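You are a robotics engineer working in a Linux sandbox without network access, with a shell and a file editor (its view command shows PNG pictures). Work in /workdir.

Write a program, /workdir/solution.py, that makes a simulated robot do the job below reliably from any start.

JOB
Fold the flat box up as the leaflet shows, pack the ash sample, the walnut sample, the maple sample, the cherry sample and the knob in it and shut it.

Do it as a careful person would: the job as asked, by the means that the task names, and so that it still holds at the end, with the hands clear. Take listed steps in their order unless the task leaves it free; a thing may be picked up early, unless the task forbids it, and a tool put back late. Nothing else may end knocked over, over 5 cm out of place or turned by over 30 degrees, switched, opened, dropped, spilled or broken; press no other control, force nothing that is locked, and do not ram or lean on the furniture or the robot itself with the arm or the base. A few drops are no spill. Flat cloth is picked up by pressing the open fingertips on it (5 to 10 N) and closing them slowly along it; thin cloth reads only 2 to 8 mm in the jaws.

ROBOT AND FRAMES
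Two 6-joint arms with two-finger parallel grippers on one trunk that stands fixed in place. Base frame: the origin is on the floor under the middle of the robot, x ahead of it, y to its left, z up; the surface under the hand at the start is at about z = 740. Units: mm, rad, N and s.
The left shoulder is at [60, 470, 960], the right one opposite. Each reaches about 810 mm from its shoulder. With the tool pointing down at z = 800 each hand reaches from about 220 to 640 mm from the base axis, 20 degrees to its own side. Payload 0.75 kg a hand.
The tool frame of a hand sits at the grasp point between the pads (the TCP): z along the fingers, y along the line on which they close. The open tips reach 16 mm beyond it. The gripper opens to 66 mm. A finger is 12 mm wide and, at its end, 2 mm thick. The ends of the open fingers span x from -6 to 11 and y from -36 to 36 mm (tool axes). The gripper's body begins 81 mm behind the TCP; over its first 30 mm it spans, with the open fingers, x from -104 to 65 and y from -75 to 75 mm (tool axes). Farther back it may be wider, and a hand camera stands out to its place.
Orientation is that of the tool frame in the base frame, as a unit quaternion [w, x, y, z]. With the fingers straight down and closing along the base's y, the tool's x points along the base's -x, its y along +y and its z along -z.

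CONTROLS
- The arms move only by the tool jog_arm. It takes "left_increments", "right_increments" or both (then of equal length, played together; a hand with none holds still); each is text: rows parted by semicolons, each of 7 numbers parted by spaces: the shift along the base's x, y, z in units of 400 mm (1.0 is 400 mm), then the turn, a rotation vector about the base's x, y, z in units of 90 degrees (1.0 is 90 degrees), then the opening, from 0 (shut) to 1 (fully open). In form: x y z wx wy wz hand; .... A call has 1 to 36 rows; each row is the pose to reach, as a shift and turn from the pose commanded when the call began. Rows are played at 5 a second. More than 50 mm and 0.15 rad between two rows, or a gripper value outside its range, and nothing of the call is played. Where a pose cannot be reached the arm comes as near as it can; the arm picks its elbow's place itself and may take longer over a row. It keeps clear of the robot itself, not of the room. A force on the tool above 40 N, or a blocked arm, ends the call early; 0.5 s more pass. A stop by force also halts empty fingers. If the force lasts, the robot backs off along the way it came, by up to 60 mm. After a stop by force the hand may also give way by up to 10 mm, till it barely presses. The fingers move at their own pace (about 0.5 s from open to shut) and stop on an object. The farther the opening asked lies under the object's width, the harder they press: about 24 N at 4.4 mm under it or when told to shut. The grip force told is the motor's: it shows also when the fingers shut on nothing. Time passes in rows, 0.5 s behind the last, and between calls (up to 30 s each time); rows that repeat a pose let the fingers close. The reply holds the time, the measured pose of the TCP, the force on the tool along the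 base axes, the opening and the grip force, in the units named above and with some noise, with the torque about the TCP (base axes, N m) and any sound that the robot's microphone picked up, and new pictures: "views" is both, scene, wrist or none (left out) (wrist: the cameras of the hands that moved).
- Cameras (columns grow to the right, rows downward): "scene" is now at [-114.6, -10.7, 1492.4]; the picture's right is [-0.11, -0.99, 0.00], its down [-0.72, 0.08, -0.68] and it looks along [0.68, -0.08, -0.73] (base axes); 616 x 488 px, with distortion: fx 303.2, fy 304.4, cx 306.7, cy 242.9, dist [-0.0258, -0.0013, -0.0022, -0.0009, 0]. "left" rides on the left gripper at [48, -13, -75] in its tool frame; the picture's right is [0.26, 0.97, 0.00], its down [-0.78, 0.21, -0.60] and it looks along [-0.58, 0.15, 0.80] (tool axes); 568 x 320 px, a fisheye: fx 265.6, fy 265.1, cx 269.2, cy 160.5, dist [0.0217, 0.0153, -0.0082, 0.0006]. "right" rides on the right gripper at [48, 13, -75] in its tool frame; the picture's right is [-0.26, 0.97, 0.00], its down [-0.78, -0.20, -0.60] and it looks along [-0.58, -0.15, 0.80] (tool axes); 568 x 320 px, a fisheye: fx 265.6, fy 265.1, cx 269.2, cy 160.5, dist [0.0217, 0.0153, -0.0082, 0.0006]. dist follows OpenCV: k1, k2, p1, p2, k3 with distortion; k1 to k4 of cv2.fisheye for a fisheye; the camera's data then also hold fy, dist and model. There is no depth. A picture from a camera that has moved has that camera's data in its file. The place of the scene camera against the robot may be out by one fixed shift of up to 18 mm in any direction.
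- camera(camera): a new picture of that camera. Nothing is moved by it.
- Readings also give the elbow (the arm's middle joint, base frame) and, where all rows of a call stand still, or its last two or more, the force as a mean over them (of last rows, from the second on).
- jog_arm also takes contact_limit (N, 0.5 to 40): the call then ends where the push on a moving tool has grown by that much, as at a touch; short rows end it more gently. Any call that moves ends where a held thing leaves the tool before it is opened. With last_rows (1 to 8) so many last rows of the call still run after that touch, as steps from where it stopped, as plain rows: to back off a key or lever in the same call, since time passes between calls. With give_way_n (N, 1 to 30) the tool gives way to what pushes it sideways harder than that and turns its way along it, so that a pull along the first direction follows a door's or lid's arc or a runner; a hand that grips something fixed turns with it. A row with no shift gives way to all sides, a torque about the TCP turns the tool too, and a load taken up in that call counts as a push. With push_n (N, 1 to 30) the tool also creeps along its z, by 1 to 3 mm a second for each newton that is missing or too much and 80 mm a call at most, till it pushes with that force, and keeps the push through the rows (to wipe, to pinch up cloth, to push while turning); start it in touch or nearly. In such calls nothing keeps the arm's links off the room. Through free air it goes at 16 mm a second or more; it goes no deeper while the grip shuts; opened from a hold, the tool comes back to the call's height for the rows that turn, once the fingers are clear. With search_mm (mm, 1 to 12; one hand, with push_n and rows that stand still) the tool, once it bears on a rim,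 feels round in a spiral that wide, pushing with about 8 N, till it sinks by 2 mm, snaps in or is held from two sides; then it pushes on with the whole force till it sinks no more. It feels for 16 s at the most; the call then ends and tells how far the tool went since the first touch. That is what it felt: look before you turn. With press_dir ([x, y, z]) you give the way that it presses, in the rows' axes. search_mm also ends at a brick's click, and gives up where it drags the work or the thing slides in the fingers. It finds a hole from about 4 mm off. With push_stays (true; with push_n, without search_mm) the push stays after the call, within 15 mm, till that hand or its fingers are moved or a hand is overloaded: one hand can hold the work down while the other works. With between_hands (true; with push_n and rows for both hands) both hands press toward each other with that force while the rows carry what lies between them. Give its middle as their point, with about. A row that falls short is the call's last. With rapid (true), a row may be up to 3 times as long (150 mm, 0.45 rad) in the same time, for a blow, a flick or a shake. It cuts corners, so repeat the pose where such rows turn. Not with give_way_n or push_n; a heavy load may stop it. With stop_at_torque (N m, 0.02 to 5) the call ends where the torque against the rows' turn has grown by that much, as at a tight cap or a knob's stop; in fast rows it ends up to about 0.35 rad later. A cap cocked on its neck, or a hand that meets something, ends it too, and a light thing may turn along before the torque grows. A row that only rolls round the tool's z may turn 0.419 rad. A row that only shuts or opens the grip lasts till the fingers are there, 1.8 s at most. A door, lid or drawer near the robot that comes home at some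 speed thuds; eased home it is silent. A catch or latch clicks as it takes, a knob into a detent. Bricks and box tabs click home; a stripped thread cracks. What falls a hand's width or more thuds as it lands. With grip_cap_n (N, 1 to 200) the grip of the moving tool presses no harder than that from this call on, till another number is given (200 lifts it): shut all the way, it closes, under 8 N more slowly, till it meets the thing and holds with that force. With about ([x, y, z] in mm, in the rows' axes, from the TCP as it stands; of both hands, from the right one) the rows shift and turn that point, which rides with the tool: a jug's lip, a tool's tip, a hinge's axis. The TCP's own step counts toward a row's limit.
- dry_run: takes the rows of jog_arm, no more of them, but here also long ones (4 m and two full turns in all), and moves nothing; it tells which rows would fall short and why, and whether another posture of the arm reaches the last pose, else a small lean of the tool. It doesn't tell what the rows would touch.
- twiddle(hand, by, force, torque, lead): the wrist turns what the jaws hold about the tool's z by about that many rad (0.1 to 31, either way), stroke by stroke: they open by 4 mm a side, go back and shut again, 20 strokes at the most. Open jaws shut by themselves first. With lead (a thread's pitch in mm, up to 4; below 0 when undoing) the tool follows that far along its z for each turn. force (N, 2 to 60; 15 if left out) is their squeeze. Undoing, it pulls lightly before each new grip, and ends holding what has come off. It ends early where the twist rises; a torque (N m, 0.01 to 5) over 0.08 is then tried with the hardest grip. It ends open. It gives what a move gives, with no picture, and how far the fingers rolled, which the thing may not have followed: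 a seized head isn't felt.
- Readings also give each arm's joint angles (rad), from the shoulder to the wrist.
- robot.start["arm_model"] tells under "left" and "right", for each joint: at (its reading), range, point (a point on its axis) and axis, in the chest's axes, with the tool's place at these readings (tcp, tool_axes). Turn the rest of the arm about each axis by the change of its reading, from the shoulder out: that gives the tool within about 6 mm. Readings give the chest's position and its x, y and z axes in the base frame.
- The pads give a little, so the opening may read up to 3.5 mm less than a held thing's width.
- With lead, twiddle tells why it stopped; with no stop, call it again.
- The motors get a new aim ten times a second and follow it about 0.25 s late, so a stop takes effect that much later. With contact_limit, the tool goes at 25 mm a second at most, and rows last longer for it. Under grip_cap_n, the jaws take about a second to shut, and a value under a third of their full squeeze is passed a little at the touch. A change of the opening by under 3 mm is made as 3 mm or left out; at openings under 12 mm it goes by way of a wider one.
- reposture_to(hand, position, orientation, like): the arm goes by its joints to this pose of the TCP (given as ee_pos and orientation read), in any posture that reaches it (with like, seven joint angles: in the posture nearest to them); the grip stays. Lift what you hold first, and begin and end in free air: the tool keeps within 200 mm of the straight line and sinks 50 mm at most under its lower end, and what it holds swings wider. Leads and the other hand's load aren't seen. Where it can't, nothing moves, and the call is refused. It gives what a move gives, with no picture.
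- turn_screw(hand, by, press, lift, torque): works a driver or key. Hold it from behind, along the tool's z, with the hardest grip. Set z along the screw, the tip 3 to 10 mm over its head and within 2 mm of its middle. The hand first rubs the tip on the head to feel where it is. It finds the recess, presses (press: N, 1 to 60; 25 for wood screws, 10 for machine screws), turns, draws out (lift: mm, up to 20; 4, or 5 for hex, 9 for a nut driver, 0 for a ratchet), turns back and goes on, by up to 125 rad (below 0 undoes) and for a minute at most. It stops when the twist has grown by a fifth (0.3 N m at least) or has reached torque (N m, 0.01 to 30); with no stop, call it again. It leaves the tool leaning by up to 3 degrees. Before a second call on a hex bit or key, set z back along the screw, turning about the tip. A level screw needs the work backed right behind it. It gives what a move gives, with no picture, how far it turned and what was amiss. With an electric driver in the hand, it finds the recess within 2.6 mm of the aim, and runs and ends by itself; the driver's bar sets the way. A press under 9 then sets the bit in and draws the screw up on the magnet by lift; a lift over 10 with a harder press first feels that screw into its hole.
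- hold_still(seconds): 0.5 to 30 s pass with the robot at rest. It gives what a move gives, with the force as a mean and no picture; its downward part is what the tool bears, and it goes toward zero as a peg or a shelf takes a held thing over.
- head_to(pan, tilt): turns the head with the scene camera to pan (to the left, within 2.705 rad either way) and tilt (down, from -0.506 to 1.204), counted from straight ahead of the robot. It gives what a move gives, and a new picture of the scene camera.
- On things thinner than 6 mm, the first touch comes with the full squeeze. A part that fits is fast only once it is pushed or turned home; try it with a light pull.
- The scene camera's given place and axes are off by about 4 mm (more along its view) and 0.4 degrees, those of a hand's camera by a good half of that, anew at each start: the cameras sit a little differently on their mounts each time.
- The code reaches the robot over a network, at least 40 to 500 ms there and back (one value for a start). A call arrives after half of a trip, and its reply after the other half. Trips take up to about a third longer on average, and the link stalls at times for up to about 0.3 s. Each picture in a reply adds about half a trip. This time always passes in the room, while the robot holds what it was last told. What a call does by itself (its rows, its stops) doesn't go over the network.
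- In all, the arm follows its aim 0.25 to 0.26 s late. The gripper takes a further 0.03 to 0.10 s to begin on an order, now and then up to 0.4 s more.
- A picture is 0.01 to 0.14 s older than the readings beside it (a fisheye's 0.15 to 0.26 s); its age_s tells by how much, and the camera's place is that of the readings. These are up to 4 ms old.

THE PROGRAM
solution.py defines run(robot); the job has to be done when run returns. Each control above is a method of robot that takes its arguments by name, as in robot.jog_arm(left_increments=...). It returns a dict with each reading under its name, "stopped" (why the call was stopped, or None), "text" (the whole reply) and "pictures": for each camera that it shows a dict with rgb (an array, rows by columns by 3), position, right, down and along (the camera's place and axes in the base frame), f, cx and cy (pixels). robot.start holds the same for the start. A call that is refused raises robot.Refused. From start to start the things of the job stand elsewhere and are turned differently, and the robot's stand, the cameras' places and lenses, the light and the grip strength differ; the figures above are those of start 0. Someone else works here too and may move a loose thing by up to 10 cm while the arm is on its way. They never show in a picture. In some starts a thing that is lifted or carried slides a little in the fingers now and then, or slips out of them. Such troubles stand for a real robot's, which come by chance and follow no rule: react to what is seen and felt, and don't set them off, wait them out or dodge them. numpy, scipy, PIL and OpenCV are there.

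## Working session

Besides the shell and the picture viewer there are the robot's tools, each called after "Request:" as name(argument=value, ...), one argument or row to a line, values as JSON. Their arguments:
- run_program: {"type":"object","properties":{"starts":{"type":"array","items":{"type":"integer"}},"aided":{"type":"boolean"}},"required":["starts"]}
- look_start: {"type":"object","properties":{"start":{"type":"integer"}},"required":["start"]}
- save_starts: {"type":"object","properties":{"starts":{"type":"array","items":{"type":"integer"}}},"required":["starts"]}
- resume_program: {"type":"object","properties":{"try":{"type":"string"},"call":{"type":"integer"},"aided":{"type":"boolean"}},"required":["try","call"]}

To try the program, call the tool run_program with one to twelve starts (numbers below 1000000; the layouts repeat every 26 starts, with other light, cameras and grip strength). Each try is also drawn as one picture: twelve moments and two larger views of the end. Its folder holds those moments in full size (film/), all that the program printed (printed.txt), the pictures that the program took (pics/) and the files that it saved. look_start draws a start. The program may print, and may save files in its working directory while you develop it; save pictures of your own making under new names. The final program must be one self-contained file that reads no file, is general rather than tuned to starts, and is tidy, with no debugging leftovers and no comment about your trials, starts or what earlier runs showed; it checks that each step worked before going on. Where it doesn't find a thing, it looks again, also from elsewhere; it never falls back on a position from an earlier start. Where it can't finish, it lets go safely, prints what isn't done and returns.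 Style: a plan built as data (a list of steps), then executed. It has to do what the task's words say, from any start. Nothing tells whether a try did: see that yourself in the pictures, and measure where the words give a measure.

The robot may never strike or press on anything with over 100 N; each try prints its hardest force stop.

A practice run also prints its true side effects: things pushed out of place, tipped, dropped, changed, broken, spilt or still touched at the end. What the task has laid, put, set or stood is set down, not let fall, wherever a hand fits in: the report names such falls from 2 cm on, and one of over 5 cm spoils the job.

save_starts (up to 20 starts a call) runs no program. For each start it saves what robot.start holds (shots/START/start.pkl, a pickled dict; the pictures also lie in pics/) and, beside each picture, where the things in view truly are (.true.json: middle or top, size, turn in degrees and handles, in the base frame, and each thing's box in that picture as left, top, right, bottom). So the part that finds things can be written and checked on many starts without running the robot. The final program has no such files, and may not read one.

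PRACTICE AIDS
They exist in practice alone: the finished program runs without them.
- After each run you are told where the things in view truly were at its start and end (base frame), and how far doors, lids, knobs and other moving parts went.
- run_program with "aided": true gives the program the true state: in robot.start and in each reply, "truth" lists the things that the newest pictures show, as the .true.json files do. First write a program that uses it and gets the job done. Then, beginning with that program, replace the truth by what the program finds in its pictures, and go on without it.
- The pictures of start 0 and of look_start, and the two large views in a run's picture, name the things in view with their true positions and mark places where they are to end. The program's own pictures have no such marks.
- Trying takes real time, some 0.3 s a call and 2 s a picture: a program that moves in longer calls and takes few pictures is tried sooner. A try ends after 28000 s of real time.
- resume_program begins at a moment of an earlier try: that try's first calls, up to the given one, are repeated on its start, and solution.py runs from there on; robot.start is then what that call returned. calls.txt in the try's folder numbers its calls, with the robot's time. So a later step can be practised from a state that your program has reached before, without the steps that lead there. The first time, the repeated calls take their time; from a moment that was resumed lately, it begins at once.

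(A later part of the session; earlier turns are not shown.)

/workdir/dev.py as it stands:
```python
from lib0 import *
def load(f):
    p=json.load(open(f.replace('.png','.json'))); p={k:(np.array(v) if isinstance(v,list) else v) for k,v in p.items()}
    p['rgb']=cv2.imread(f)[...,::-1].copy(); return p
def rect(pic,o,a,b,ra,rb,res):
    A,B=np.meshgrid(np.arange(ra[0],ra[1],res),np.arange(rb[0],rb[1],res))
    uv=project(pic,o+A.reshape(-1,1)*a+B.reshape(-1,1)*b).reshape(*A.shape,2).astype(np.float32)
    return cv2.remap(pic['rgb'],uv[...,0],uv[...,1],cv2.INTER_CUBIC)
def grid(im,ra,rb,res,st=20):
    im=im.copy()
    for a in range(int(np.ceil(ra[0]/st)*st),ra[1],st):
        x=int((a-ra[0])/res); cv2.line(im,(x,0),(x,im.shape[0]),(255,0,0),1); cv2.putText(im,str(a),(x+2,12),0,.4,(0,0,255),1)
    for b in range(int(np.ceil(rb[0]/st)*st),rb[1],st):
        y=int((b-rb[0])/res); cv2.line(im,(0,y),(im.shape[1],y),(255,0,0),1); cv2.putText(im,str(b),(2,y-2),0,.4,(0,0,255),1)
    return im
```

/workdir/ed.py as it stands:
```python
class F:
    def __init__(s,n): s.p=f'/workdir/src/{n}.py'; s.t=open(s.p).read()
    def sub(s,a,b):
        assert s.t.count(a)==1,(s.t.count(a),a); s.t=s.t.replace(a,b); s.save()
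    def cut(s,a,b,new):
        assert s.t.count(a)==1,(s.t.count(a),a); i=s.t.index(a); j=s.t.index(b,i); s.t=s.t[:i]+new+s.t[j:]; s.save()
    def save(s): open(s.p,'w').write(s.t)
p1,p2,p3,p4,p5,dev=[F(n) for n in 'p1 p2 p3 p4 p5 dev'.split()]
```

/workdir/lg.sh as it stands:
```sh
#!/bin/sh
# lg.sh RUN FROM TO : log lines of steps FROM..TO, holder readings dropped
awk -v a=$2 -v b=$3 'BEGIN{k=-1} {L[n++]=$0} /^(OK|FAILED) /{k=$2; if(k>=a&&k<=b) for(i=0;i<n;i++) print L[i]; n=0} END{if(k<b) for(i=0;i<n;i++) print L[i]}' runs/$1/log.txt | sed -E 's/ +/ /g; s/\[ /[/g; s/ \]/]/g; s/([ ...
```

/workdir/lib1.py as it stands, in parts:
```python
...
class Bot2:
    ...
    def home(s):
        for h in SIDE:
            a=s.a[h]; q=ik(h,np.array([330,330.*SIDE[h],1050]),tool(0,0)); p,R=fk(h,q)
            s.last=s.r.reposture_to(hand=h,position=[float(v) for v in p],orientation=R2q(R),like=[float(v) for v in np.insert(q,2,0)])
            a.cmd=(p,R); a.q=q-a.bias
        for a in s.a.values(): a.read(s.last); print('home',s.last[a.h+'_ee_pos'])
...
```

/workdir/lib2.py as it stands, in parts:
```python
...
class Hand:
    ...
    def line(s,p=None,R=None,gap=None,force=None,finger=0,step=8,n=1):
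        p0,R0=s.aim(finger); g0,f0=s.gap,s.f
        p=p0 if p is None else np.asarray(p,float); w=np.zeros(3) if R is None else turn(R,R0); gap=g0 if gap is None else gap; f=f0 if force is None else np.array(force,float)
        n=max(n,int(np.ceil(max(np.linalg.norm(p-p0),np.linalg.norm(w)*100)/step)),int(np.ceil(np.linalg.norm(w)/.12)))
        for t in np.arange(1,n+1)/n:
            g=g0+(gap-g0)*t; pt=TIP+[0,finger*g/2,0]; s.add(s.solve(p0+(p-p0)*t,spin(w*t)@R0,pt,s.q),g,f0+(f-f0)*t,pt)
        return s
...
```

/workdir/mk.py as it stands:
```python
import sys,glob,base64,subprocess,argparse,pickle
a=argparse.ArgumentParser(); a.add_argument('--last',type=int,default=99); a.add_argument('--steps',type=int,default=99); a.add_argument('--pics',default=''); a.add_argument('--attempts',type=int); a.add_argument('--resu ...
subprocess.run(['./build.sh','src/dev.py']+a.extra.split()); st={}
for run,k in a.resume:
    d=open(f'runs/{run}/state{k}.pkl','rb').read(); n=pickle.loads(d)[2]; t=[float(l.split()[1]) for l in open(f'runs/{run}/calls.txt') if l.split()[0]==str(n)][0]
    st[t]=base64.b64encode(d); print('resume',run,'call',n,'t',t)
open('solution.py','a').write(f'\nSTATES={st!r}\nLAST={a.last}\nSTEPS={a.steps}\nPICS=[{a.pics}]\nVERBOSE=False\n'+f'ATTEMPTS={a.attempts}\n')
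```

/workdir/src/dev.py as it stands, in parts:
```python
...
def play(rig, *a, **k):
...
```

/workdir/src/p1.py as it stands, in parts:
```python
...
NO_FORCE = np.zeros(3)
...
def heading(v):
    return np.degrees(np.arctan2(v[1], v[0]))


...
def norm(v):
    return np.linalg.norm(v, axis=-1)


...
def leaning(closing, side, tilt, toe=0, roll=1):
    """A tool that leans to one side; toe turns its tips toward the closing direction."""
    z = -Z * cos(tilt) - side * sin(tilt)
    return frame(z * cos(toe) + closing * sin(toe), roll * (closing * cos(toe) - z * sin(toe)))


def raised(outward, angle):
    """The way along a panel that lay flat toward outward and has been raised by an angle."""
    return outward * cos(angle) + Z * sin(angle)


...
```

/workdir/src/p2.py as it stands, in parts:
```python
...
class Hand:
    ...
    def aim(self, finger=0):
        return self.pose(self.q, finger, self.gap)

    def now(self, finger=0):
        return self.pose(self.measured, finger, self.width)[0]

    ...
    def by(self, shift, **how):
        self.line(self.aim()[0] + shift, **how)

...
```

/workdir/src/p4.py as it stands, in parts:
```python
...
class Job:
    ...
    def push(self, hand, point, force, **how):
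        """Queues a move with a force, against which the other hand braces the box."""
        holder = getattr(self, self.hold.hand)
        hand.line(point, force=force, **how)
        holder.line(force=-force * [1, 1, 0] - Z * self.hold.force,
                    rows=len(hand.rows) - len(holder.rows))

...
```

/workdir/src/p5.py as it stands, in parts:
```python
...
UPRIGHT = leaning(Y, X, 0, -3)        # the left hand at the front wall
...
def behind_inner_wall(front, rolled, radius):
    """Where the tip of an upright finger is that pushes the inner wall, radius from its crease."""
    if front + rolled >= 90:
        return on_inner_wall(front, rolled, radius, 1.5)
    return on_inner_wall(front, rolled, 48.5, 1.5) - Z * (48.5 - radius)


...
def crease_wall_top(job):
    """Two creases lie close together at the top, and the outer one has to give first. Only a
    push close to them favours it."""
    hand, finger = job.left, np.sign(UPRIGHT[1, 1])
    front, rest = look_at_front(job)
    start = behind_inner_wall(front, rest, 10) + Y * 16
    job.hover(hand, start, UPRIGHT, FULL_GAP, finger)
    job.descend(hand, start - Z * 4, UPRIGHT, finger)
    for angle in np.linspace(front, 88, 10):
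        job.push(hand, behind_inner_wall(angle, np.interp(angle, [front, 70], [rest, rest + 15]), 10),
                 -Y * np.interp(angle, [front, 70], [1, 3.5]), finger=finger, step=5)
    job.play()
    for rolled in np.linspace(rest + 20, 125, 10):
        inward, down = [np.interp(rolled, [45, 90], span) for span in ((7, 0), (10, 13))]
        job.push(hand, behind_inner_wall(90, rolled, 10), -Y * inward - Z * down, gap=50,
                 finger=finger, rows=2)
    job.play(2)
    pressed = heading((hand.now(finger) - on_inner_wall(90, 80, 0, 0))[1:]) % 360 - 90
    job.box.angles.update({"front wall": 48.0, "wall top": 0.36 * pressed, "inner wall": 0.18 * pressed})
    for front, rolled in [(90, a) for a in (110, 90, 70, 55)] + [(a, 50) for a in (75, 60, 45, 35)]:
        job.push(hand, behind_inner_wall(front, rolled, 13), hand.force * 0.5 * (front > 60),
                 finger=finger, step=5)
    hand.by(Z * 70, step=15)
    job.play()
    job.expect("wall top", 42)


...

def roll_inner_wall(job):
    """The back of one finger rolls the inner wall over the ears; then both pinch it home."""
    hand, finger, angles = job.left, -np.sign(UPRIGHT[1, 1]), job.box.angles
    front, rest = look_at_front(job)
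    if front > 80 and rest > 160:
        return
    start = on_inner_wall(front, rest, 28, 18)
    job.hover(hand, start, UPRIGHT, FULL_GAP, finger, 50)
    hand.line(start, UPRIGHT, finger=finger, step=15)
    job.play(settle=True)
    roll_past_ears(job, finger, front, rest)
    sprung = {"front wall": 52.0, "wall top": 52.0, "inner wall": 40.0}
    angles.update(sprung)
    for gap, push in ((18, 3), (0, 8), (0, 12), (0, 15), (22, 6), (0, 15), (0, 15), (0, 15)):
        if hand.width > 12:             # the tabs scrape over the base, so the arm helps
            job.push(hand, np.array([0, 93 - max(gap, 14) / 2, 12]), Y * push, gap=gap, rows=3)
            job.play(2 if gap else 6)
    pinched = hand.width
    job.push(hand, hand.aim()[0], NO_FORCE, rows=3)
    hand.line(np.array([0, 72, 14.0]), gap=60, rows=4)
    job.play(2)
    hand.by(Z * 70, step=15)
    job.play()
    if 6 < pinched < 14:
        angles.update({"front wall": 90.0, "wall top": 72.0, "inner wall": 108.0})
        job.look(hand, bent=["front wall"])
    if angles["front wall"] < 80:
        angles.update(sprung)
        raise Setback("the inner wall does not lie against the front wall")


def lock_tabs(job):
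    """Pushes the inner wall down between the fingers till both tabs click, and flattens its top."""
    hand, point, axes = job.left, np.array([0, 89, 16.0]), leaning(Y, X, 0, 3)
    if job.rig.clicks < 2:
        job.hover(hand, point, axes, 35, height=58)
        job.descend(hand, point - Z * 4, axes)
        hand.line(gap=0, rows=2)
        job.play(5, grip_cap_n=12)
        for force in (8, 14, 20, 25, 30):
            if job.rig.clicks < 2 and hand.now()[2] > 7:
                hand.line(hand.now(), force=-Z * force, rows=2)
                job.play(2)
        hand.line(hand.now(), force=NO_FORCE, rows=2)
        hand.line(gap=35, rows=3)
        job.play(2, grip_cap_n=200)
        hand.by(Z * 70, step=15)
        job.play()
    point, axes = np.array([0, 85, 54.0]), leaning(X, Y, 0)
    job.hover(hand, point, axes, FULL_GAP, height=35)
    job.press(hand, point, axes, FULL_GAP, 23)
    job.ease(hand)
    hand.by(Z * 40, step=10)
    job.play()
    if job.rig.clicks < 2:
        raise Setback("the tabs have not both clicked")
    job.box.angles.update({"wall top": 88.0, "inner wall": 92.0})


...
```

View /tmp/m.png

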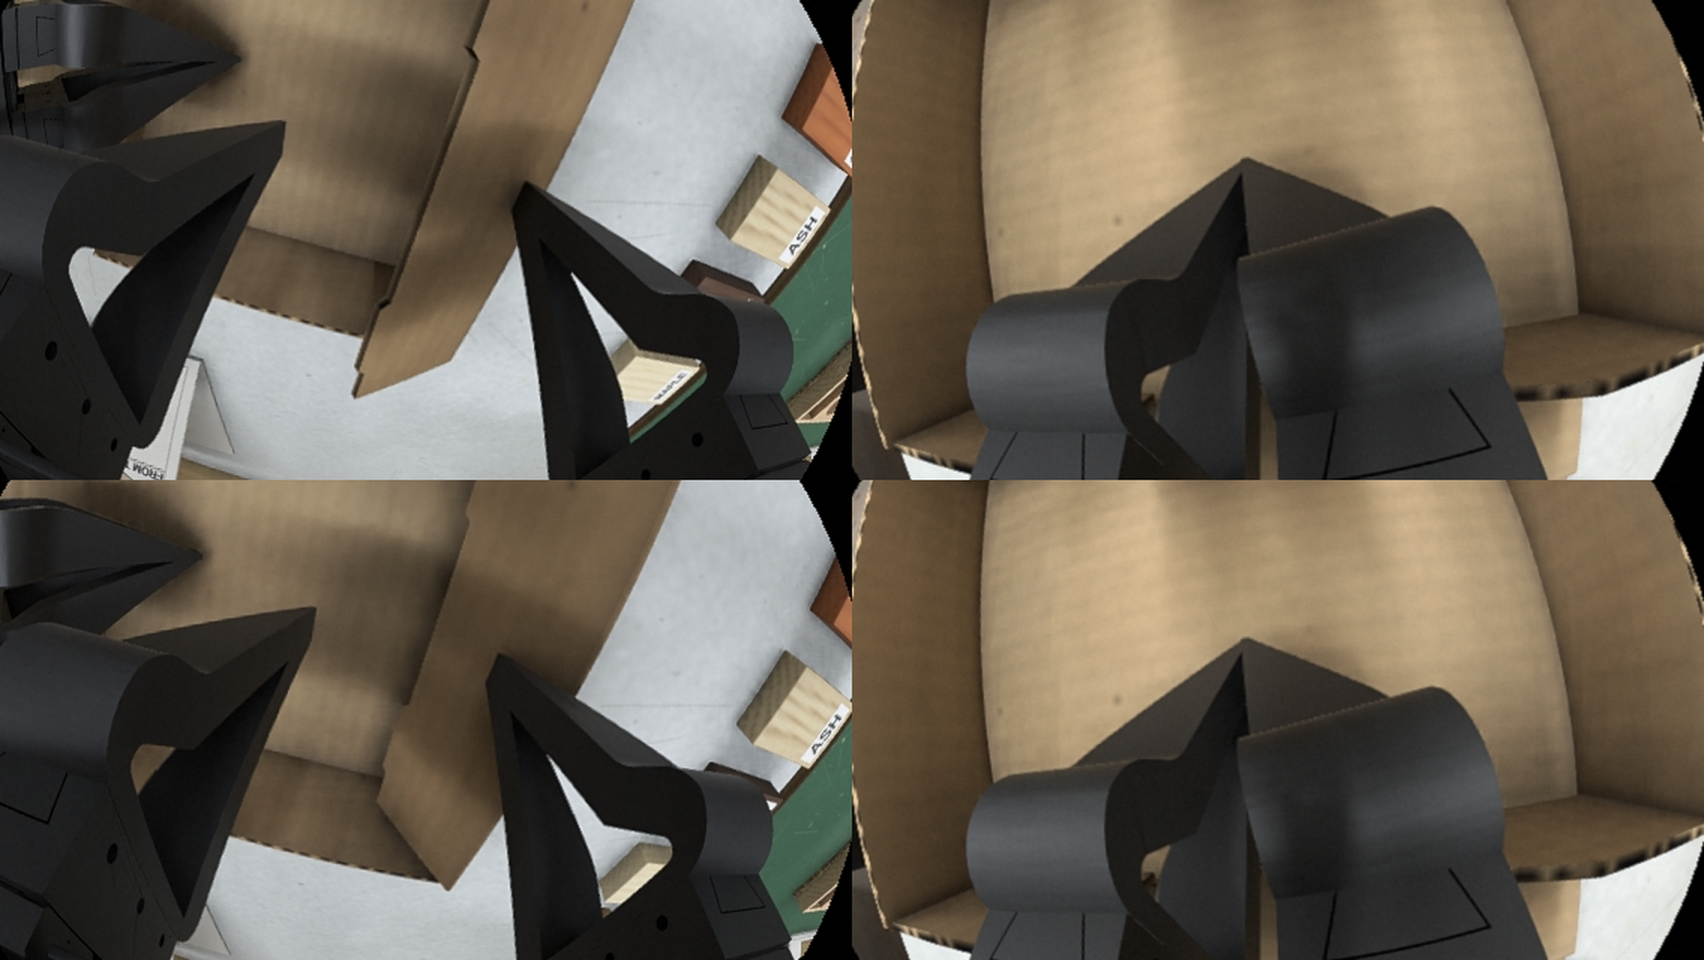

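```bash
cd /workdir && python3 - <<'E'
from ed import *
p5.sub('''def roll_inner_wall(job):
    """The back of one finger rolls the inner wall over the ears; then both pinch it home."""
''','''def push_tabs_in(job):
    """A light grip slides down the front wall and takes the inner wall along till both tabs click."""
    hand = job.left
    hand.line(gap=0, rows=2)
    job.play(5, grip_cap_n=12)
    for force in (8, 14, 20, 25, 30):
        if job.rig.clicks < 2 and hand.now()[2] > 7:
            hand.line(hand.now(), force=-Z * force, rows=2)
            job.play(2)
    hand.line(hand.now(), force=NO_FORCE, rows=2)


def roll_inner_wall(job):
    """The back of one finger rolls the inner wall over the ears; then both pinch it home, and
    keep hold of it till the tabs can."""
''')
p5.sub('''    pinched = hand.width
    job.push(hand, hand.aim()[0], NO_FORCE, rows=3)
    hand.line(np.array([0, 72, 14.0]), gap=60, rows=4)
    job.play(2)
    hand.by(Z * 70, step=15)
    job.play()
    if 6 < pinched < 14:
''','''    pinched = 6 < hand.width < 14
    job.push(hand, hand.aim()[0], NO_FORCE, rows=3)
    if pinched:
        push_tabs_in(job)
    hand.line(np.array([0, 72, 14.0]), gap=60, rows=4)
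    job.play(2, grip_cap_n=200)
    hand.by(Z * 70, step=15)
    job.play()
    if pinched:
''')
p5.sub('''    """Pushes the inner wall down between the fingers till both tabs click, and flattens its top."""''',
'''    """Sees that both tabs have clicked, and presses the top of the wall flat."""''')
p5.sub('''        hand.line(gap=0, rows=2)
        job.play(5, grip_cap_n=12)
        for force in (8, 14, 20, 25, 30):
            if job.rig.clicks < 2 and hand.now()[2] > 7:
                hand.line(hand.now(), force=-Z * force, rows=2)
                job.play(2)
        hand.line(hand.now(), force=NO_FORCE, rows=2)
        hand.line(gap=35, rows=3)
''','''        push_tabs_in(job)
        hand.line(gap=35, rows=3)
''')
# open before rising, so that the grip does not pull the tabs out again
p5.sub('''    hand.line(hand.now(), force=NO_FORCE, rows=2)


def roll_inner_wall''','''    hand.line(hand.now(), force=NO_FORCE, rows=2)
    hand.line(gap=35, rows=3)
    job.play(2, grip_cap_n=200)


def roll_inner_wall''')
p5.sub('''        push_tabs_in(job)
        hand.line(gap=35, rows=3)
        job.play(2, grip_cap_n=200)
''','''        push_tabs_in(job)
''')
p5.sub('''gap=60, rows=4)
    job.play(2, grip_cap_n=200)''','''gap=60, rows=4)
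    job.play(2)''')
E
python3 mk.py --resume 070_start206 8 --resume 063_start104 8 --last 11 --attempts 3
```

```text
resume 070_start206 call 352 t 666.3
resume 063_start104 call 364 t 778.0
```

Request:
resume_program(
  try="070_start206",
  call=352,
  aided=true,
)

```text
start 206: the program ran to its end; ended at 942 s after 130 calls; force stops 0; side effects: none; picture: runs/072_start206/film.png
truly, at the start (base frame, mm): flat box middle [488.0, -236.0, 741.0], turned -177.0 degrees; ash sample middle [342.0, 50.0, 749.0], turned -97.0 degrees; flat box inside top [488.0, -237.0, 743.0], turned -177.0 degrees; walnut sample middle [476.0, 36.0, 749.0], turned -89.0 degrees; maple sample middle [596.0, 90.0, 749.0], turned -92.0 degrees; cherry sample middle [390.0, 139.0, 749.0], turned -105.0 degrees; knob middle [559.0, 10.0, 754.0], turned -127.0 degrees; flat box right side middle [371.0, -241.0, 741.0], turned to 0.0 degrees (shut 90.0, open 0.0); flat box right front ear middle [366.0, -123.0, 741.0], turned to -0.0 degrees (shut 90.0, open 0.0); flat box front wall middle [482.0, -118.0, 741.0], turned to -0.0 degrees (shut 90.0, open 0.0); flat box wall top middle [481.0, -90.0, 741.0], turned to -0.0 degrees (shut 90.0, open 0.0); flat box inner wall middle [480.0, -61.0, 741.0], turned to -0.0 degrees (shut 90.0, open 0.0); flat box right back ear middle [376.0, -357.0, 741.0], turned to 0.0 degrees (shut 90.0, open 0.0); flat box back wall middle [493.0, -353.0, 741.0], turned to -0.0 degrees (shut 90.0, open 0.0); flat box left side middle [605.0, -230.0, 741.0], turned to 0.0 degrees (shut 90.0, open 0.0); flat box left front ear middle [599.0, -113.0, 741.0], turned to -0.0 degrees (shut 90.0, open 0.0)
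truly, at the end (base frame, mm): flat box middle [410.0, 38.0, 742.0], turned 180.0 degrees; ash sample middle [398.0, 300.0, 749.0], turned 180.0 degrees; flat box inside top [410.0, 36.0, 743.0], turned 180.0 degrees; walnut sample middle [471.0, 302.0, 749.0], turned 180.0 degrees; maple sample middle [542.0, 301.0, 749.0], turned 179.0 degrees; cherry sample middle [326.0, 302.0, 749.0], turned 180.0 degrees; knob middle [614.0, 299.0, 754.0], turned -176.0 degrees; flat box lid flap middle [408.0, -299.0, 742.0], turned to 0.0 degrees (shut 90.0, open 0.0); flat box right lid wing middle [302.0, -194.0, 742.0], turned to 0.0 degrees (shut 90.0, open 0.0); flat box wall top middle [410.0, 161.0, 785.0], turned to 32.5 degrees (shut 90.0, open 0.0); flat box inner wall middle [410.0, 139.0, 799.0], turned to 70.7 degrees (shut 90.0, open 0.0); flat box lid middle [409.0, -191.0, 741.0], turned to 0.0 degrees (shut 90.0, open 0.0); flat box front wall middle [410.0, 145.0, 762.0], turned to 51.8 degrees (shut 90.0, open 0.0); flat box left front ear middle [473.0, 128.0, 768.0], turned to 86.5 degrees (shut 90.0, open 0.0); flat box left lid wing middle [516.0, -195.0, 742.0], turned to 0.1 degrees (shut 90.0, open 0.0); flat box back wall middle [409.0, -79.0, 741.0], turned to -0.0 degrees (shut 90.0, open 0.0)
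truly, parts that move: flat box right side turns from 90 (shut) to 0 (open) degrees: 0 at the start, 0 to 89.7 on the way, 87 at the end; flat box right front ear turns from 90 (shut) to 0 (open) degrees: -0 at the start, -0 to 98.3 on the way, 85 at the end; flat box front wall turns from 90 (shut) to 0 (open) degrees: -0 at the start, -0 to 90.8 on the way, 51.8 at the end; flat box wall top turns from 90 (shut) to 0 (open) degrees: -0 at the start, -0 to 59.2 on the way, 32.5 at the end; flat box inner wall turns from 90 (shut) to 0 (open) degrees: -0 at the start, -0 to 124.1 on the way, 70.7 at the end; flat box right back ear turns from 90 (shut) to 0 (open) degrees: 0 at the start, 0 to 90.9 on the way, 90.7 at the end; flat box back wall turns from 90 (shut) to 0 (open) degrees: -0 at the start, -0.1 to 0.2 on the way, -0 at the end; flat box left side turns from 90 (shut) to 0 (open) degrees: 0 at the start, 0 to 92.1 on the way, 89 at the end
roll the inner wall over the ears: the inner wall does not lie against the front wall
roll the inner wall over the ears: the inner wall does not lie against the front wall
roll the inner wall over the ears: the inner wall does not lie against the front wall
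FAILED 10 roll the inner wall over the ears call 482 t 942.3 cpu 7 iw=71 fs=89 ns=87 wt=32 fw=52 nfe=85
```

```bash
cd /workdir && W=170 ./lg.sh $(ls runs | tail -1) 9 11 | sed -E 's/ r\[[^]]*\] d\[[^]]*\] g-?[0-9]+//' | grep -v '^ [0-9]* *$' | tail -45
```

```text
 424 l[2.4 93.7 23.2] d[2.4 13.8 -2.8] g40 iw=71 fs=90 wt=24 fw=63 nfe=86 
 425 l[4.2 100.5 15.4] d[4.2 20.9 1.9] g40 iw=78 wt=30 fw=52 nfe=84 [410.1 34.3 -0.7]
 426 l[6.1 103.1 12.4] d[6.1 19.1 0.4] g39 wt=34 fw=46 [411.4 32.6 -1]
 427 l[8.7 107.1 9] d[8.7 21.1 -3] g39 iw=83 fw=41 nfe=82 
 428 l[11.8 113.2 8.8] d[11.8 27.2 -3.2] g36 fw=33 [413.1 30.7 -1.8]
 429 l[15.3 112.3 18.5] d[15.3 26.3 6.5] g21 iw=42 wt=39 fw=45 
 430 l[16.6 111.7 14.6] d[16.6 29.7 2.6] g26 iw=54 fw=41 [414.4 29.6 -2.2]
 431 l[17.3 110.2 18.7] d[17.3 24.2 6.7] g20 iw=41 wt=36 fw=47 
 432 l[17.3 110.2 18.8] d[17.3 24.2 6.8] g20 
 433 l[17.3 110.2 18.8] d[17.3 24.2 6.8] g20 
 434 l[5.7 79 12.3] d[5.7 7 -1.7] g60 iw=54 fs=88 wt=26 fw=60 
 435 l[-0 74.7 81.5] d[-0 2.7 -2.5] g60 fw=52 
roll the inner wall over the ears: the inner wall does not lie against the front wall
 436 l[2.6 81.5 178.3] d[2.7 4.5 -3.2] g65 ns=82 
 437 fs=84 [412.4 26.6 -1.6]
 438 l[-77.8 297.9 164.6] d[4.2 0.4 4.3] g65 
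 442 l[-78.9 298.1 161.9] d[3.2 0.6 1.6] g65 
 look444 [410.7 31.4 -1.6] err[-2.8 -0.4 0.5] fit[303]/[3] wt 51/26 iw 39/54 nfe 87/82
 look447 r [410 30.6 -1.5] err[-3.6 -1 0.4] fit[195 53]/[0 12] wt 52/26 iw 39/54 nfe 87/82
 448 ns=89 nfe=87 [406.2 27.2 -1.2]
 449 [409.8 38 -0.7]
 450 ns=87 nfe=85 [410.6 39.4 -0.4]
 451 ffe=86 
 look452 [409.1 43.8 -0.5] err[-2.7 -0.7 0.4] fit[271]/[4] wt 51/26 iw 38/54
 look455 r [410.8 43.2 -0.6] err[-1.2 -1.2 0.2] fit[235 43]/[1 13] wt 49/26 iw 36/54
 look459 [409.5 43.3 -0.5] err[-2.4 -1.1 0.2] fit[222]/[2] fw 47/51 wt 47/26 iw 35/54
 460 l[-0.3 149.5 125.5] d[-0.3 -2.8 -1.8] g65 
 look462 l [409.4 43.1 -0.5] err[-2.5 -1.1 0.4] fit[213 27]/[3 2] wt 47/26 iw 35/54
 463 l[-3.9 151.3 77.6] d[-3.9 -1 0.3] g65 
 464 l[-2.2 90.3 39.4] d[-2.2 -0.3 -5.3] g65 iw=87 fs=90 wt=38 fw=83 ffe=89 nfe=89 
 465 l[-1.1 81.4 24.3] d[-1.1 3.6 -5.9] g41 iw=100 ns=89 wt=43 fw=86 
 466 l[-2.6 82.3 6.7] d[-2.6 2.7 -6.8] g25 iw=114 wt=46 fw=89 
 467 l[-1.8 89.4 6.4] d[-1.8 5.4 -5.6] g19 iw=124 wt=50 
 468 l[-1.5 89.4 6] d[-1.5 3.4 -6] g8 iw=121 wt=58 
 469 l[-1.8 89.3 5.9] d[-1.8 3.3 -6.1] g9 
 470 l[-1.9 88.5 4.4] d[-0.2 -0.8 -1.6] g35 iw=113 wt=50 
 471 l[1 76.1 11.3] d[1 4.1 -2.7] g61 iw=71 wt=33 fw=69 
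 472 l[-0.1 73.1 80.6] d[-0.1 1.1 -3.4] g60 fw=52 ffe=88 nfe=85 
 look474 l [408.9 45.1 -0.5] err[-3.3 0.8 0.6] fit[163 35]/[6 11] fw 49/52 wt 72/33 iw 108/71
roll the inner wall over the ears: the inner wall does not lie against the front wall
 475 l[1.2 76.6 177.3] d[0.9 3 -3.2] g64 ns=87 
 476 [409.6 38 -0.1]
 477 l[-82 293 160.9] d[2.2 1 0.6] g64 
 481 l[-80.6 292.7 161.1] d[3.6 0.6 0.7] g64 
FAILED 10 roll the inner wall over the ears call 482 t 942.3 cpu 7 iw=71 fs=89 ns=87 wt=32 fw=52 nfe=85
```

```bash
cd /workdir && W=170 ./lg.sh 072_start206 9 11 | sed -E 's/ r\[[^]]*\] d\[[^]]*\] g-?[0-9]+//' | grep -v '^ [0-9]* *$' | awk '/^ 37[3-9] /{p=1} /^ 424 /{exit} p' | grep -v look
```

```text
 377 l[-4.9 126.3 115.4] d[-4.9 -4.1 -5.3] g66 
 380 l[-1.4 129.9 57.3] d[-1.4 -0.6 -1.4] g66 
 381 l[-3.2 132.4 49.8] d[-3.2 1.9 -0.8] g66 
 382 l[1.1 46.7 72.5] d[1.1 -2.5 4.7] g66 iw=42 ns=85 wt=10 fw=90 ffe=90 nfe=90 
 383 l[0.4 47.7 45.7] d[0.4 -2.3 -2.7] g50 iw=124 wt=15 
 384 l[5 119.2 125.3] d[5 3.1 3.3] g50 iw=65 wt=4 fw=45 ffe=86 
OK 9 crease the top of the front wall call 384 t 738.6 cpu 2 fbe=95 nbe=91 iw=65 fs=86 ns=85 wt=4 fw=45 ffe=86 nfe=90
 386 l[5.4 176.1 125] d[5.4 3.4 4.1] g66 
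 389 l[2.2 173.8 72.3] d[2.2 1.1 1.4] g66 
 390 l[-4.3 86.6 41.4] d[-4.3 -4 -3.3] g66 iw=106 wt=10 fw=90 ffe=90 
 391 l[-3.3 75.6 27.8] d[-3.3 -2.3 -2.4] g41 iw=120 wt=13 
 392 l[-1.5 80.7 10.3] d[-1.5 1.1 -3.2] g26 iw=124 ns=87 wt=33 
 393 l[-1.5 83.7 7.5] d[-1.5 -0.3 -4.5] g19 wt=43 
 394 l[-1.3 88.9 5.8] d[-1.3 2.9 -6.2] g8 iw=121 wt=58 
 395 l[-1.8 88.8 5.9] d[-1.8 2.8 -6.1] g9 
 396 l[-3.9 86.9 4] d[-2.1 -1.9 -1.9] g35 iw=113 wt=48 
 397 l[-1.9 70.1 12.5] d[-1.9 -1.9 -1.5] g60 iw=73 wt=31 fw=76 nfe=88 
 398 l[-2.4 71.4 82] d[-2.4 -0.6 -2] g60 fw=52 ffe=86 nfe=85 
roll the inner wall over the ears: the inner wall does not lie against the front wall
 401 l[-4.1 70.5 180.3] d[-2.2 -1.7 -1.6] g66 fs=88 
 402 fs=86 [409.6 37.4 -0.3]
 403 l[-86 291 160.9] d[0.7 -0.8 0.6] g66 
 407 l[-81.8 292.8 159.6] d[4.9 1 -0.7] g66 
 417 l[-3.6 134.5 123.4] d[-3.6 -4.8 0.5] g66 
 420 l[-4.4 138.2 74.4] d[-4.4 -1.1 1.5] g66 
 421 l[2.8 89.6 46.5] d[2.8 -4.3 11.2] g65 iw=78 fs=92 fw=91 ffe=121 nfe=90 
 422 l[3.1 75.2 47.1] d[3.1 -4.7 21.2] g36 iw=81 ffe=119 nfe=98 [409.4 35.9 -0.3]
 423 l[-0.7 100.3 30.5] d[-0.7 5.2 -5.9] g66 iw=67 wt=29 fw=42 ffe=87 nfe=83 
```

```bash
cd /workdir && python3 - <<'E'
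from ed import *
p5.sub('''    if pinched:
        push_tabs_in(job)
''','''    if pinched:
        hand.line(hand.now(), gap=17, rows=3)
        hand.line(np.array([0, 85, 23.0]), leaning(Y, X, 0, 3), step=3)
        job.play(2)
        hand.by(Y * 4)
        push_tabs_in(job)
''')
E
python3 mk.py --resume 070_start206 8 --resume 063_start104 8 --last 11 --attempts 1
cat > l2.sh <<'E'
#!/bin/sh
# l2.sh FROM TO [RUN]: left-hand lines of the newest run
W=170 ./lg.sh ${3:-$(ls runs | tail -1)} $1 $2 | sed -E 's/ r\[[^]]*\] d\[[^]]*\] g-?[0-9]+//' | grep -v -e '^ [0-9]* *$' -e look
E
chmod +x l2.sh
```

```text
resume 070_start206 call 352 t 666.3
resume 063_start104 call 364 t 778.0
```

Request:
resume_program(
  try="070_start206",
  call=352,
  aided=true,
)

```text
start 206: the program ran to its end; ended at 798 s after 61 calls; force stops 0; side effects: none; picture: runs/073_start206/film.png
truly, at the start (base frame, mm): flat box middle [488.0, -236.0, 741.0], turned -177.0 degrees; ash sample middle [342.0, 50.0, 749.0], turned -97.0 degrees; flat box inside top [488.0, -237.0, 743.0], turned -177.0 degrees; walnut sample middle [476.0, 36.0, 749.0], turned -89.0 degrees; maple sample middle [596.0, 90.0, 749.0], turned -92.0 degrees; cherry sample middle [390.0, 139.0, 749.0], turned -105.0 degrees; knob middle [559.0, 10.0, 754.0], turned -127.0 degrees; flat box right side middle [371.0, -241.0, 741.0], turned to 0.0 degrees (shut 90.0, open 0.0); flat box right front ear middle [366.0, -123.0, 741.0], turned to -0.0 degrees (shut 90.0, open 0.0); flat box front wall middle [482.0, -118.0, 741.0], turned to -0.0 degrees (shut 90.0, open 0.0); flat box wall top middle [481.0, -90.0, 741.0], turned to -0.0 degrees (shut 90.0, open 0.0); flat box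 inner wall middle [480.0, -61.0, 741.0], turned to -0.0 degrees (shut 90.0, open 0.0); flat box right back ear middle [376.0, -357.0, 741.0], turned to 0.0 degrees (shut 90.0, open 0.0); flat box back wall middle [493.0, -353.0, 741.0], turned to -0.0 degrees (shut 90.0, open 0.0); flat box left side middle [605.0, -230.0, 741.0], turned to 0.0 degrees (shut 90.0, open 0.0); flat box left front ear middle [599.0, -113.0, 741.0], turned to -0.0 degrees (shut 90.0, open 0.0)
truly, at the end (base frame, mm): flat box middle [411.0, 36.0, 742.0], turned 180.0 degrees; ash sample middle [398.0, 300.0, 749.0], turned 180.0 degrees; flat box inside top [411.0, 34.0, 743.0], turned 180.0 degrees; walnut sample middle [471.0, 302.0, 749.0], turned 180.0 degrees; maple sample middle [542.0, 301.0, 749.0], turned 179.0 degrees; cherry sample middle [326.0, 302.0, 749.0], turned 180.0 degrees; knob middle [614.0, 299.0, 754.0], turned -176.0 degrees; flat box lid flap middle [409.0, -301.0, 742.0], turned to 0.0 degrees (shut 90.0, open 0.0); flat box right lid wing middle [303.0, -196.0, 742.0], turned to 0.0 degrees (shut 90.0, open 0.0); flat box wall top middle [412.0, 159.0, 785.0], turned to 33.1 degrees (shut 90.0, open 0.0); flat box lid middle [410.0, -193.0, 741.0], turned to 0.0 degrees (shut 90.0, open 0.0); flat box inner wall middle [412.0, 136.0, 798.0], turned to 72.9 degrees (shut 90.0, open 0.0); flat box right front ear middle [348.0, 127.0, 768.0], turned to 85.0 degrees (shut 90.0, open 0.0); flat box front wall middle [412.0, 143.0, 762.0], turned to 51.8 degrees (shut 90.0, open 0.0); flat box left lid wing middle [517.0, -198.0, 742.0], turned to 0.1 degrees (shut 90.0, open 0.0); flat box left front ear middle [476.0, 126.0, 769.0], turned to 85.9 degrees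 (shut 90.0, open 0.0)
truly, parts that move: flat box right side turns from 90 (shut) to 0 (open) degrees: 0 at the start, 0 to 89.3 on the way, 87 at the end; flat box right front ear turns from 90 (shut) to 0 (open) degrees: -0 at the start, -0 to 90.5 on the way, 85 at the end; flat box front wall turns from 90 (shut) to 0 (open) degrees: -0 at the start, -0 to 90.6 on the way, 51.8 at the end; flat box wall top turns from 90 (shut) to 0 (open) degrees: -0 at the start, -0 to 60.8 on the way, 33.1 at the end; flat box inner wall turns from 90 (shut) to 0 (open) degrees: -0 at the start, -0 to 125.2 on the way, 72.9 at the end; flat box right back ear turns from 90 (shut) to 0 (open) degrees: 0 at the start, 0 to 90.9 on the way, 90.7 at the end; flat box back wall turns from 90 (shut) to 0 (open) degrees: -0 at the start, -0.1 to -0 on the way, -0 at the end; flat box left side turns from 90 (shut) to 0 (open) degrees: 0 at the start, 0 to 89 on the way, 85.2 at the end
roll the inner wall over the ears: the inner wall does not lie against the front wall
FAILED 10 roll the inner wall over the ears call 413 t 797.8 cpu 2 iw=73 wt=33 fw=52 nfe=85
```

```bash
cd /workdir && ./l2.sh 9 11 | tail -32
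```

```text
 366 [413.6 37.8 -0.8]
 367 nfe=84 
 375 ns=87 
 377 l[-4.9 126 115.2] d[-4.9 -4.3 -5.5] g66 
 380 l[-2.7 129.1 57.9] d[-2.7 -1.2 -0.8] g66 
 381 l[-2 132.1 51.3] d[-2 1.8 0.6] g66 
 382 l[2.7 47.9 71.6] d[2.7 -1.3 3.7] g66 iw=42 wt=10 fw=91 ffe=90 nfe=90 
 383 l[2 48.3 45.4] d[2 -1.7 -3] g50 iw=125 wt=15 
 384 l[4.8 119.8 123.8] d[4.8 3.7 1.9] g50 iw=66 wt=5 fw=44 ffe=86 
OK 9 crease the top of the front wall call 384 t 738.3 cpu 2 fbe=95 nbe=91 iw=66 fs=86 ns=86 wt=5 fw=44 ffe=86 nfe=90
 386 l[6.2 176.4 124.3] d[6.2 4.4 3.3] g66 
 389 l[1.4 172.4 72.5] d[1.4 0.4 1.5] g66 
 390 l[-4.8 85.6 41.7] d[-4.8 -5 -3] g66 iw=106 wt=10 fw=90 ffe=90 
 391 l[-3.7 76.5 26.6] d[-3.7 -1.3 -3.6] g41 iw=124 wt=12 
 392 l[-1.9 80.2 14.3] d[-1.9 0.6 0.8] g26 wt=32 
 393 l[-1.3 83.1 9.7] d[-1.3 -0.9 -2.3] g20 wt=41 
 394 l[-1 88.5 8.3] d[-1 2.5 -3.7] g8 iw=121 fs=88 wt=58 
 395 l[-2.6 85.3 18.7] d[-2.6 0.3 -4.3] g17 wt=47 
 396 l[-2.6 88.6 18.9] d[-2.6 -0.4 -4.1] g9 wt=56 
 397 l[-2.5 88.7 18.5] d[0 0.1 -0.3] g9 wt=59 
 398 l[-2.4 88.6 17.5] d[0.1 -0.2 -1] g9 iw=119 
 399 l[-3 88.5 12.6] d[-0.6 -0 -4.9] g9 
 400 l[-4.4 89 4.9] d[-1.5 0.5 -7.7] g9 
 401 l[-3.9 91.3 4.9] d[0.5 2.3 -0] g34 iw=115 wt=52 
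 402 l[-1.6 71.8 11.3] d[-1.6 -0.2 -2.7] g60 iw=73 wt=33 fw=78 nfe=88 
 403 l[-3.8 66.5 79.9] d[-3.8 -5.5 -4.1] g60 fw=52 ffe=86 nfe=85 
roll the inner wall over the ears: the inner wall does not lie against the front wall
 406 l[-6.6 57.5 178.2] d[-3.3 -4.2 -1.6] g66 
 407 fs=85 [411.4 35.6 -0.3]
 408 l[-90.5 287.9 161.5] d[-1.9 -4.4 1.2] g66 
 412 l[-87.6 291.1 160.3] d[1 -1.2 -0.1] g66 
FAILED 10 roll the inner wall over the ears call 413 t 797.8 cpu 2 iw=73 wt=33 fw=52 nfe=85
```

```bash
cd /workdir && cp keep/src_070/p5.py src/p5.py && python3 - <<'E'
from ed import *
p5.sub('''    """Two creases lie close together at the top, and the outer one has to give first. Only a
    push close to them favours it."""
    hand, finger = job.left, np.sign(UPRIGHT[1, 1])
''','''    """Two creases lie close together at the top, and the outer one has to give even where it is the
    stiffer. So the finger pushes close to them, and pulls along the inner wall as it goes round."""
    hand, finger, hinge = job.left, np.sign(UPRIGHT[1, 1]), np.array([0, 91.5, 52.5])
''')
p5.sub('''    for rolled in np.linspace(rest + 20, 125, 10):
        inward, down = [np.interp(rolled, [45, 90], span) for span in ((7, 0), (10, 13))]
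        job.push(hand, behind_inner_wall(90, rolled, 10), -Y * inward - Z * down, gap=50,
                 finger=finger, rows=2)
    job.play(2)
''','''    lever = (hand.now(finger) - hinge)[1:]
    for angle in np.linspace(np.clip(heading(lever), 100, 150), 185, 8):
        job.push(hand, hinge + np.clip(norm(lever), 14, 23) * raised(Y, angle),
                 4 * raised(Y, angle) + 9 * raised(Y, angle + 90), gap=50, finger=finger, rows=2)
    job.play(2)
    job.push(hand, behind_inner_wall(85, 70, 10), NO_FORCE, finger=finger, rows=5)  # frees the ears
    job.play(2)
    for rolled in np.linspace(80, 125, 6):
        job.push(hand, behind_inner_wall(90, rolled, 10), -13 * Z, finger=finger, rows=2)
    job.play(2)
''')
E
python3 mk.py --resume 070_start206 8 --resume 063_start104 8 --last 11 --attempts 2
```

```text
resume 070_start206 call 352 t 666.3
resume 063_start104 call 364 t 778.0
```

Request:
resume_program(
  try="070_start206",
  call=352,
  aided=true,
)

```text
start 206: the program ran to its end; ended at 824 s after 68 calls; force stops 0; side effects: none; picture: runs/074_start206/film.png
truly, at the start (base frame, mm): flat box middle [488.0, -236.0, 741.0], turned -177.0 degrees; ash sample middle [342.0, 50.0, 749.0], turned -97.0 degrees; flat box inside top [488.0, -237.0, 743.0], turned -177.0 degrees; walnut sample middle [476.0, 36.0, 749.0], turned -89.0 degrees; maple sample middle [596.0, 90.0, 749.0], turned -92.0 degrees; cherry sample middle [390.0, 139.0, 749.0], turned -105.0 degrees; knob middle [559.0, 10.0, 754.0], turned -127.0 degrees; flat box right side middle [371.0, -241.0, 741.0], turned to 0.0 degrees (shut 90.0, open 0.0); flat box right front ear middle [366.0, -123.0, 741.0], turned to -0.0 degrees (shut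 90.0, open 0.0); flat box front wall middle [482.0, -118.0, 741.0], turned to -0.0 degrees (shut 90.0, open 0.0); flat box wall top middle [481.0, -90.0, 741.0], turned to -0.0 degrees (shut 90.0, open 0.0); flat box inner wall middle [480.0, -61.0, 741.0], turned to -0.0 degrees (shut 90.0, open 0.0); flat box right back ear middle [376.0, -357.0, 741.0], turned to 0.0 degrees (shut 90.0, open 0.0); flat box back wall middle [493.0, -353.0, 741.0], turned to -0.0 degrees (shut 90.0, open 0.0); flat box left side middle [605.0, -230.0, 741.0], turned to 0.0 degrees (shut 90.0, open 0.0); flat box left front ear middle [599.0, -113.0, 741.0], turned to -0.0 degrees (shut 90.0, open 0.0)
truly, at the end (base frame, mm): flat box middle [416.0, 39.0, 742.0], turned -179.0 degrees; ash sample middle [398.0, 300.0, 749.0], turned 180.0 degrees; flat box inside top [416.0, 37.0, 743.0], turned -179.0 degrees; walnut sample middle [471.0, 302.0, 749.0], turned 180.0 degrees; maple sample middle [542.0, 301.0, 749.0], turned 179.0 degrees; cherry sample middle [326.0, 302.0, 749.0], turned 180.0 degrees; knob middle [614.0, 299.0, 754.0], turned -176.0 degrees; flat box lid flap middle [420.0, -298.0, 742.0], turned to 0.0 degrees (shut 90.0, open 0.0); flat box inner wall middle [415.0, 165.0, 804.0], turned to 63.6 degrees (shut 90.0, open 0.0); flat box right lid wing middle [312.0, -195.0, 742.0], turned to 0.0 degrees (shut 90.0, open 0.0); flat box lid middle [419.0, -190.0, 741.0], turned to 0.0 degrees (shut 90.0, open 0.0); flat box right front ear middle [351.0, 130.0, 769.0], turned to 83.0 degrees (shut 90.0, open 0.0); flat box front wall middle [415.0, 150.0, 758.0], turned to 41.3 degrees (shut 90.0, open 0.0); flat box left front ear middle [478.0, 130.0, 767.0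], turned to 86.0 degrees (shut 90.0, open 0.0); flat box left lid wing middle [526.0, -192.0, 742.0], turned to 0.1 degrees (shut 90.0, open 0.0); flat box back wall middle [418.0, -78.0, 741.0], turned to -0.0 degrees (shut 90.0, open 0.0)
truly, parts that move: flat box right side turns from 90 (shut) to 0 (open) degrees: 0 at the start, 0 to 89.4 on the way, 86.9 at the end; flat box right front ear turns from 90 (shut) to 0 (open) degrees: -0 at the start, -0 to 92.2 on the way, 83 at the end; flat box front wall turns from 90 (shut) to 0 (open) degrees: -0 at the start, -0 to 90.5 on the way, 41.3 at the end; flat box wall top turns from 90 (shut) to 0 (open) degrees: -0 at the start, -0 to 15.6 on the way, 4.5 at the end; flat box inner wall turns from 90 (shut) to 0 (open) degrees: -0 at the start, -0 to 109.3 on the way, 63.6 at the end; flat box right back ear turns from 90 (shut) to 0 (open) degrees: 0 at the start, 0 to 90.9 on the way, 90.7 at the end; flat box back wall turns from 90 (shut) to 0 (open) degrees: -0 at the start, -0.3 to -0 on the way, -0 at the end; flat box left side turns from 90 (shut) to 0 (open) degrees: 0 at the start, 0 to 90.4 on the way, 89.4 at the end
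crease the top of the front wall: the wall top stands at 39 degrees
crease the top of the front wall: the wall top stands at 38 degrees
FAILED 9 crease the top of the front wall call 420 t 823.8 cpu 4 fbe=95 nbe=91 iw=64 fs=89 ns=87 wt=4 fw=41 ffe=86 nfe=83
```

```bash
cd /workdir && ./l2.sh 9 11 | awk '/^ 380 /{p=1} p' | head -42
```

```text
 380 l[-2.9 129.4 58.4] d[-2.9 -1.4 -0.1] g66 
 381 l[-2.3 131.9 49.8] d[-2.3 1.1 -0.6] g66 
 382 l[2.3 48.7 71.5] d[2.3 -0.5 3.7] g66 iw=40 wt=9 fw=90 ffe=90 nfe=90 
 383 l[-10.6 31 51.3] d[-10.6 -16.1 -0.8] g50 iw=96 ns=85 wt=16 fw=87 
 384 l[4.7 59.3 67.4] d[4.7 2.4 3.4] g50 iw=92 wt=10 fw=59 ffe=86 nfe=85 
 385 l[5.4 53.3 55] d[5.4 3.2 6.7] g51 iw=108 fs=90 wt=12 fw=63 ffe=89 nfe=89 
 386 l[6.3 118.6 122.9] d[6.3 2.5 0.9] g50 iw=60 ns=87 wt=5 fw=44 ffe=87 
crease the top of the front wall: the wall top stands at 39 degrees
 387 l[10.4 126.1 225.8] d[4.5 4.9 3] g64 nfe=84 
 388 [415.4 40.5 0.3]
 389 l[-81.5 295.1 167.8] d[6 2.7 7.5] g64 
 393 l[-85.6 293.2 161.5] d[1.9 0.8 1.2] g64 
 403 l[-3.5 111 122.7] d[-3.5 -1.8 -1.2] g64 
 406 l[-2.4 110.7 60.2] d[-2.4 -2.2 -1.7] g64 
 407 l[-1.9 113.5 52.1] d[-1.9 0.6 -1.8] g64 
 408 l[-0.1 36.6 67.5] d[-0.1 -8.1 5.2] g65 iw=74 fs=88 wt=8 fw=90 ffe=90 nfe=90 
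 409 l[-13.7 29.2 46.9] d[-13.7 -14.4 -4.9] g50 iw=107 ns=85 wt=11 fw=85 
 410 l[1.8 57.8 64.1] d[1.8 1 0] g50 iw=99 wt=9 fw=58 ffe=87 nfe=85 
 411 l[2.8 52.6 55.3] d[2.8 2.6 7] g50 iw=109 fs=90 fw=62 ffe=93 nfe=92 
 412 l[5.5 119.4 122.7] d[5.5 3.3 0.7] g50 iw=64 ns=87 wt=5 fw=41 ffe=87 
crease the top of the front wall: the wall top stands at 38 degrees
 413 l[10.9 126.1 224.6] d[5.4 4.2 2] g64 nfe=83 
 414 [416.3 39.3 0.7]
 415 l[-82.9 297.3 165.9] d[3.3 4.6 5.6] g64 
 419 l[-85.2 294.5 160.8] d[1 1.9 0.5] g64 
FAILED 9 crease the top of the front wall call 420 t 823.8 cpu 4 fbe=95 nbe=91 iw=64 fs=89 ns=87 wt=4 fw=41 ffe=86 nfe=83
```

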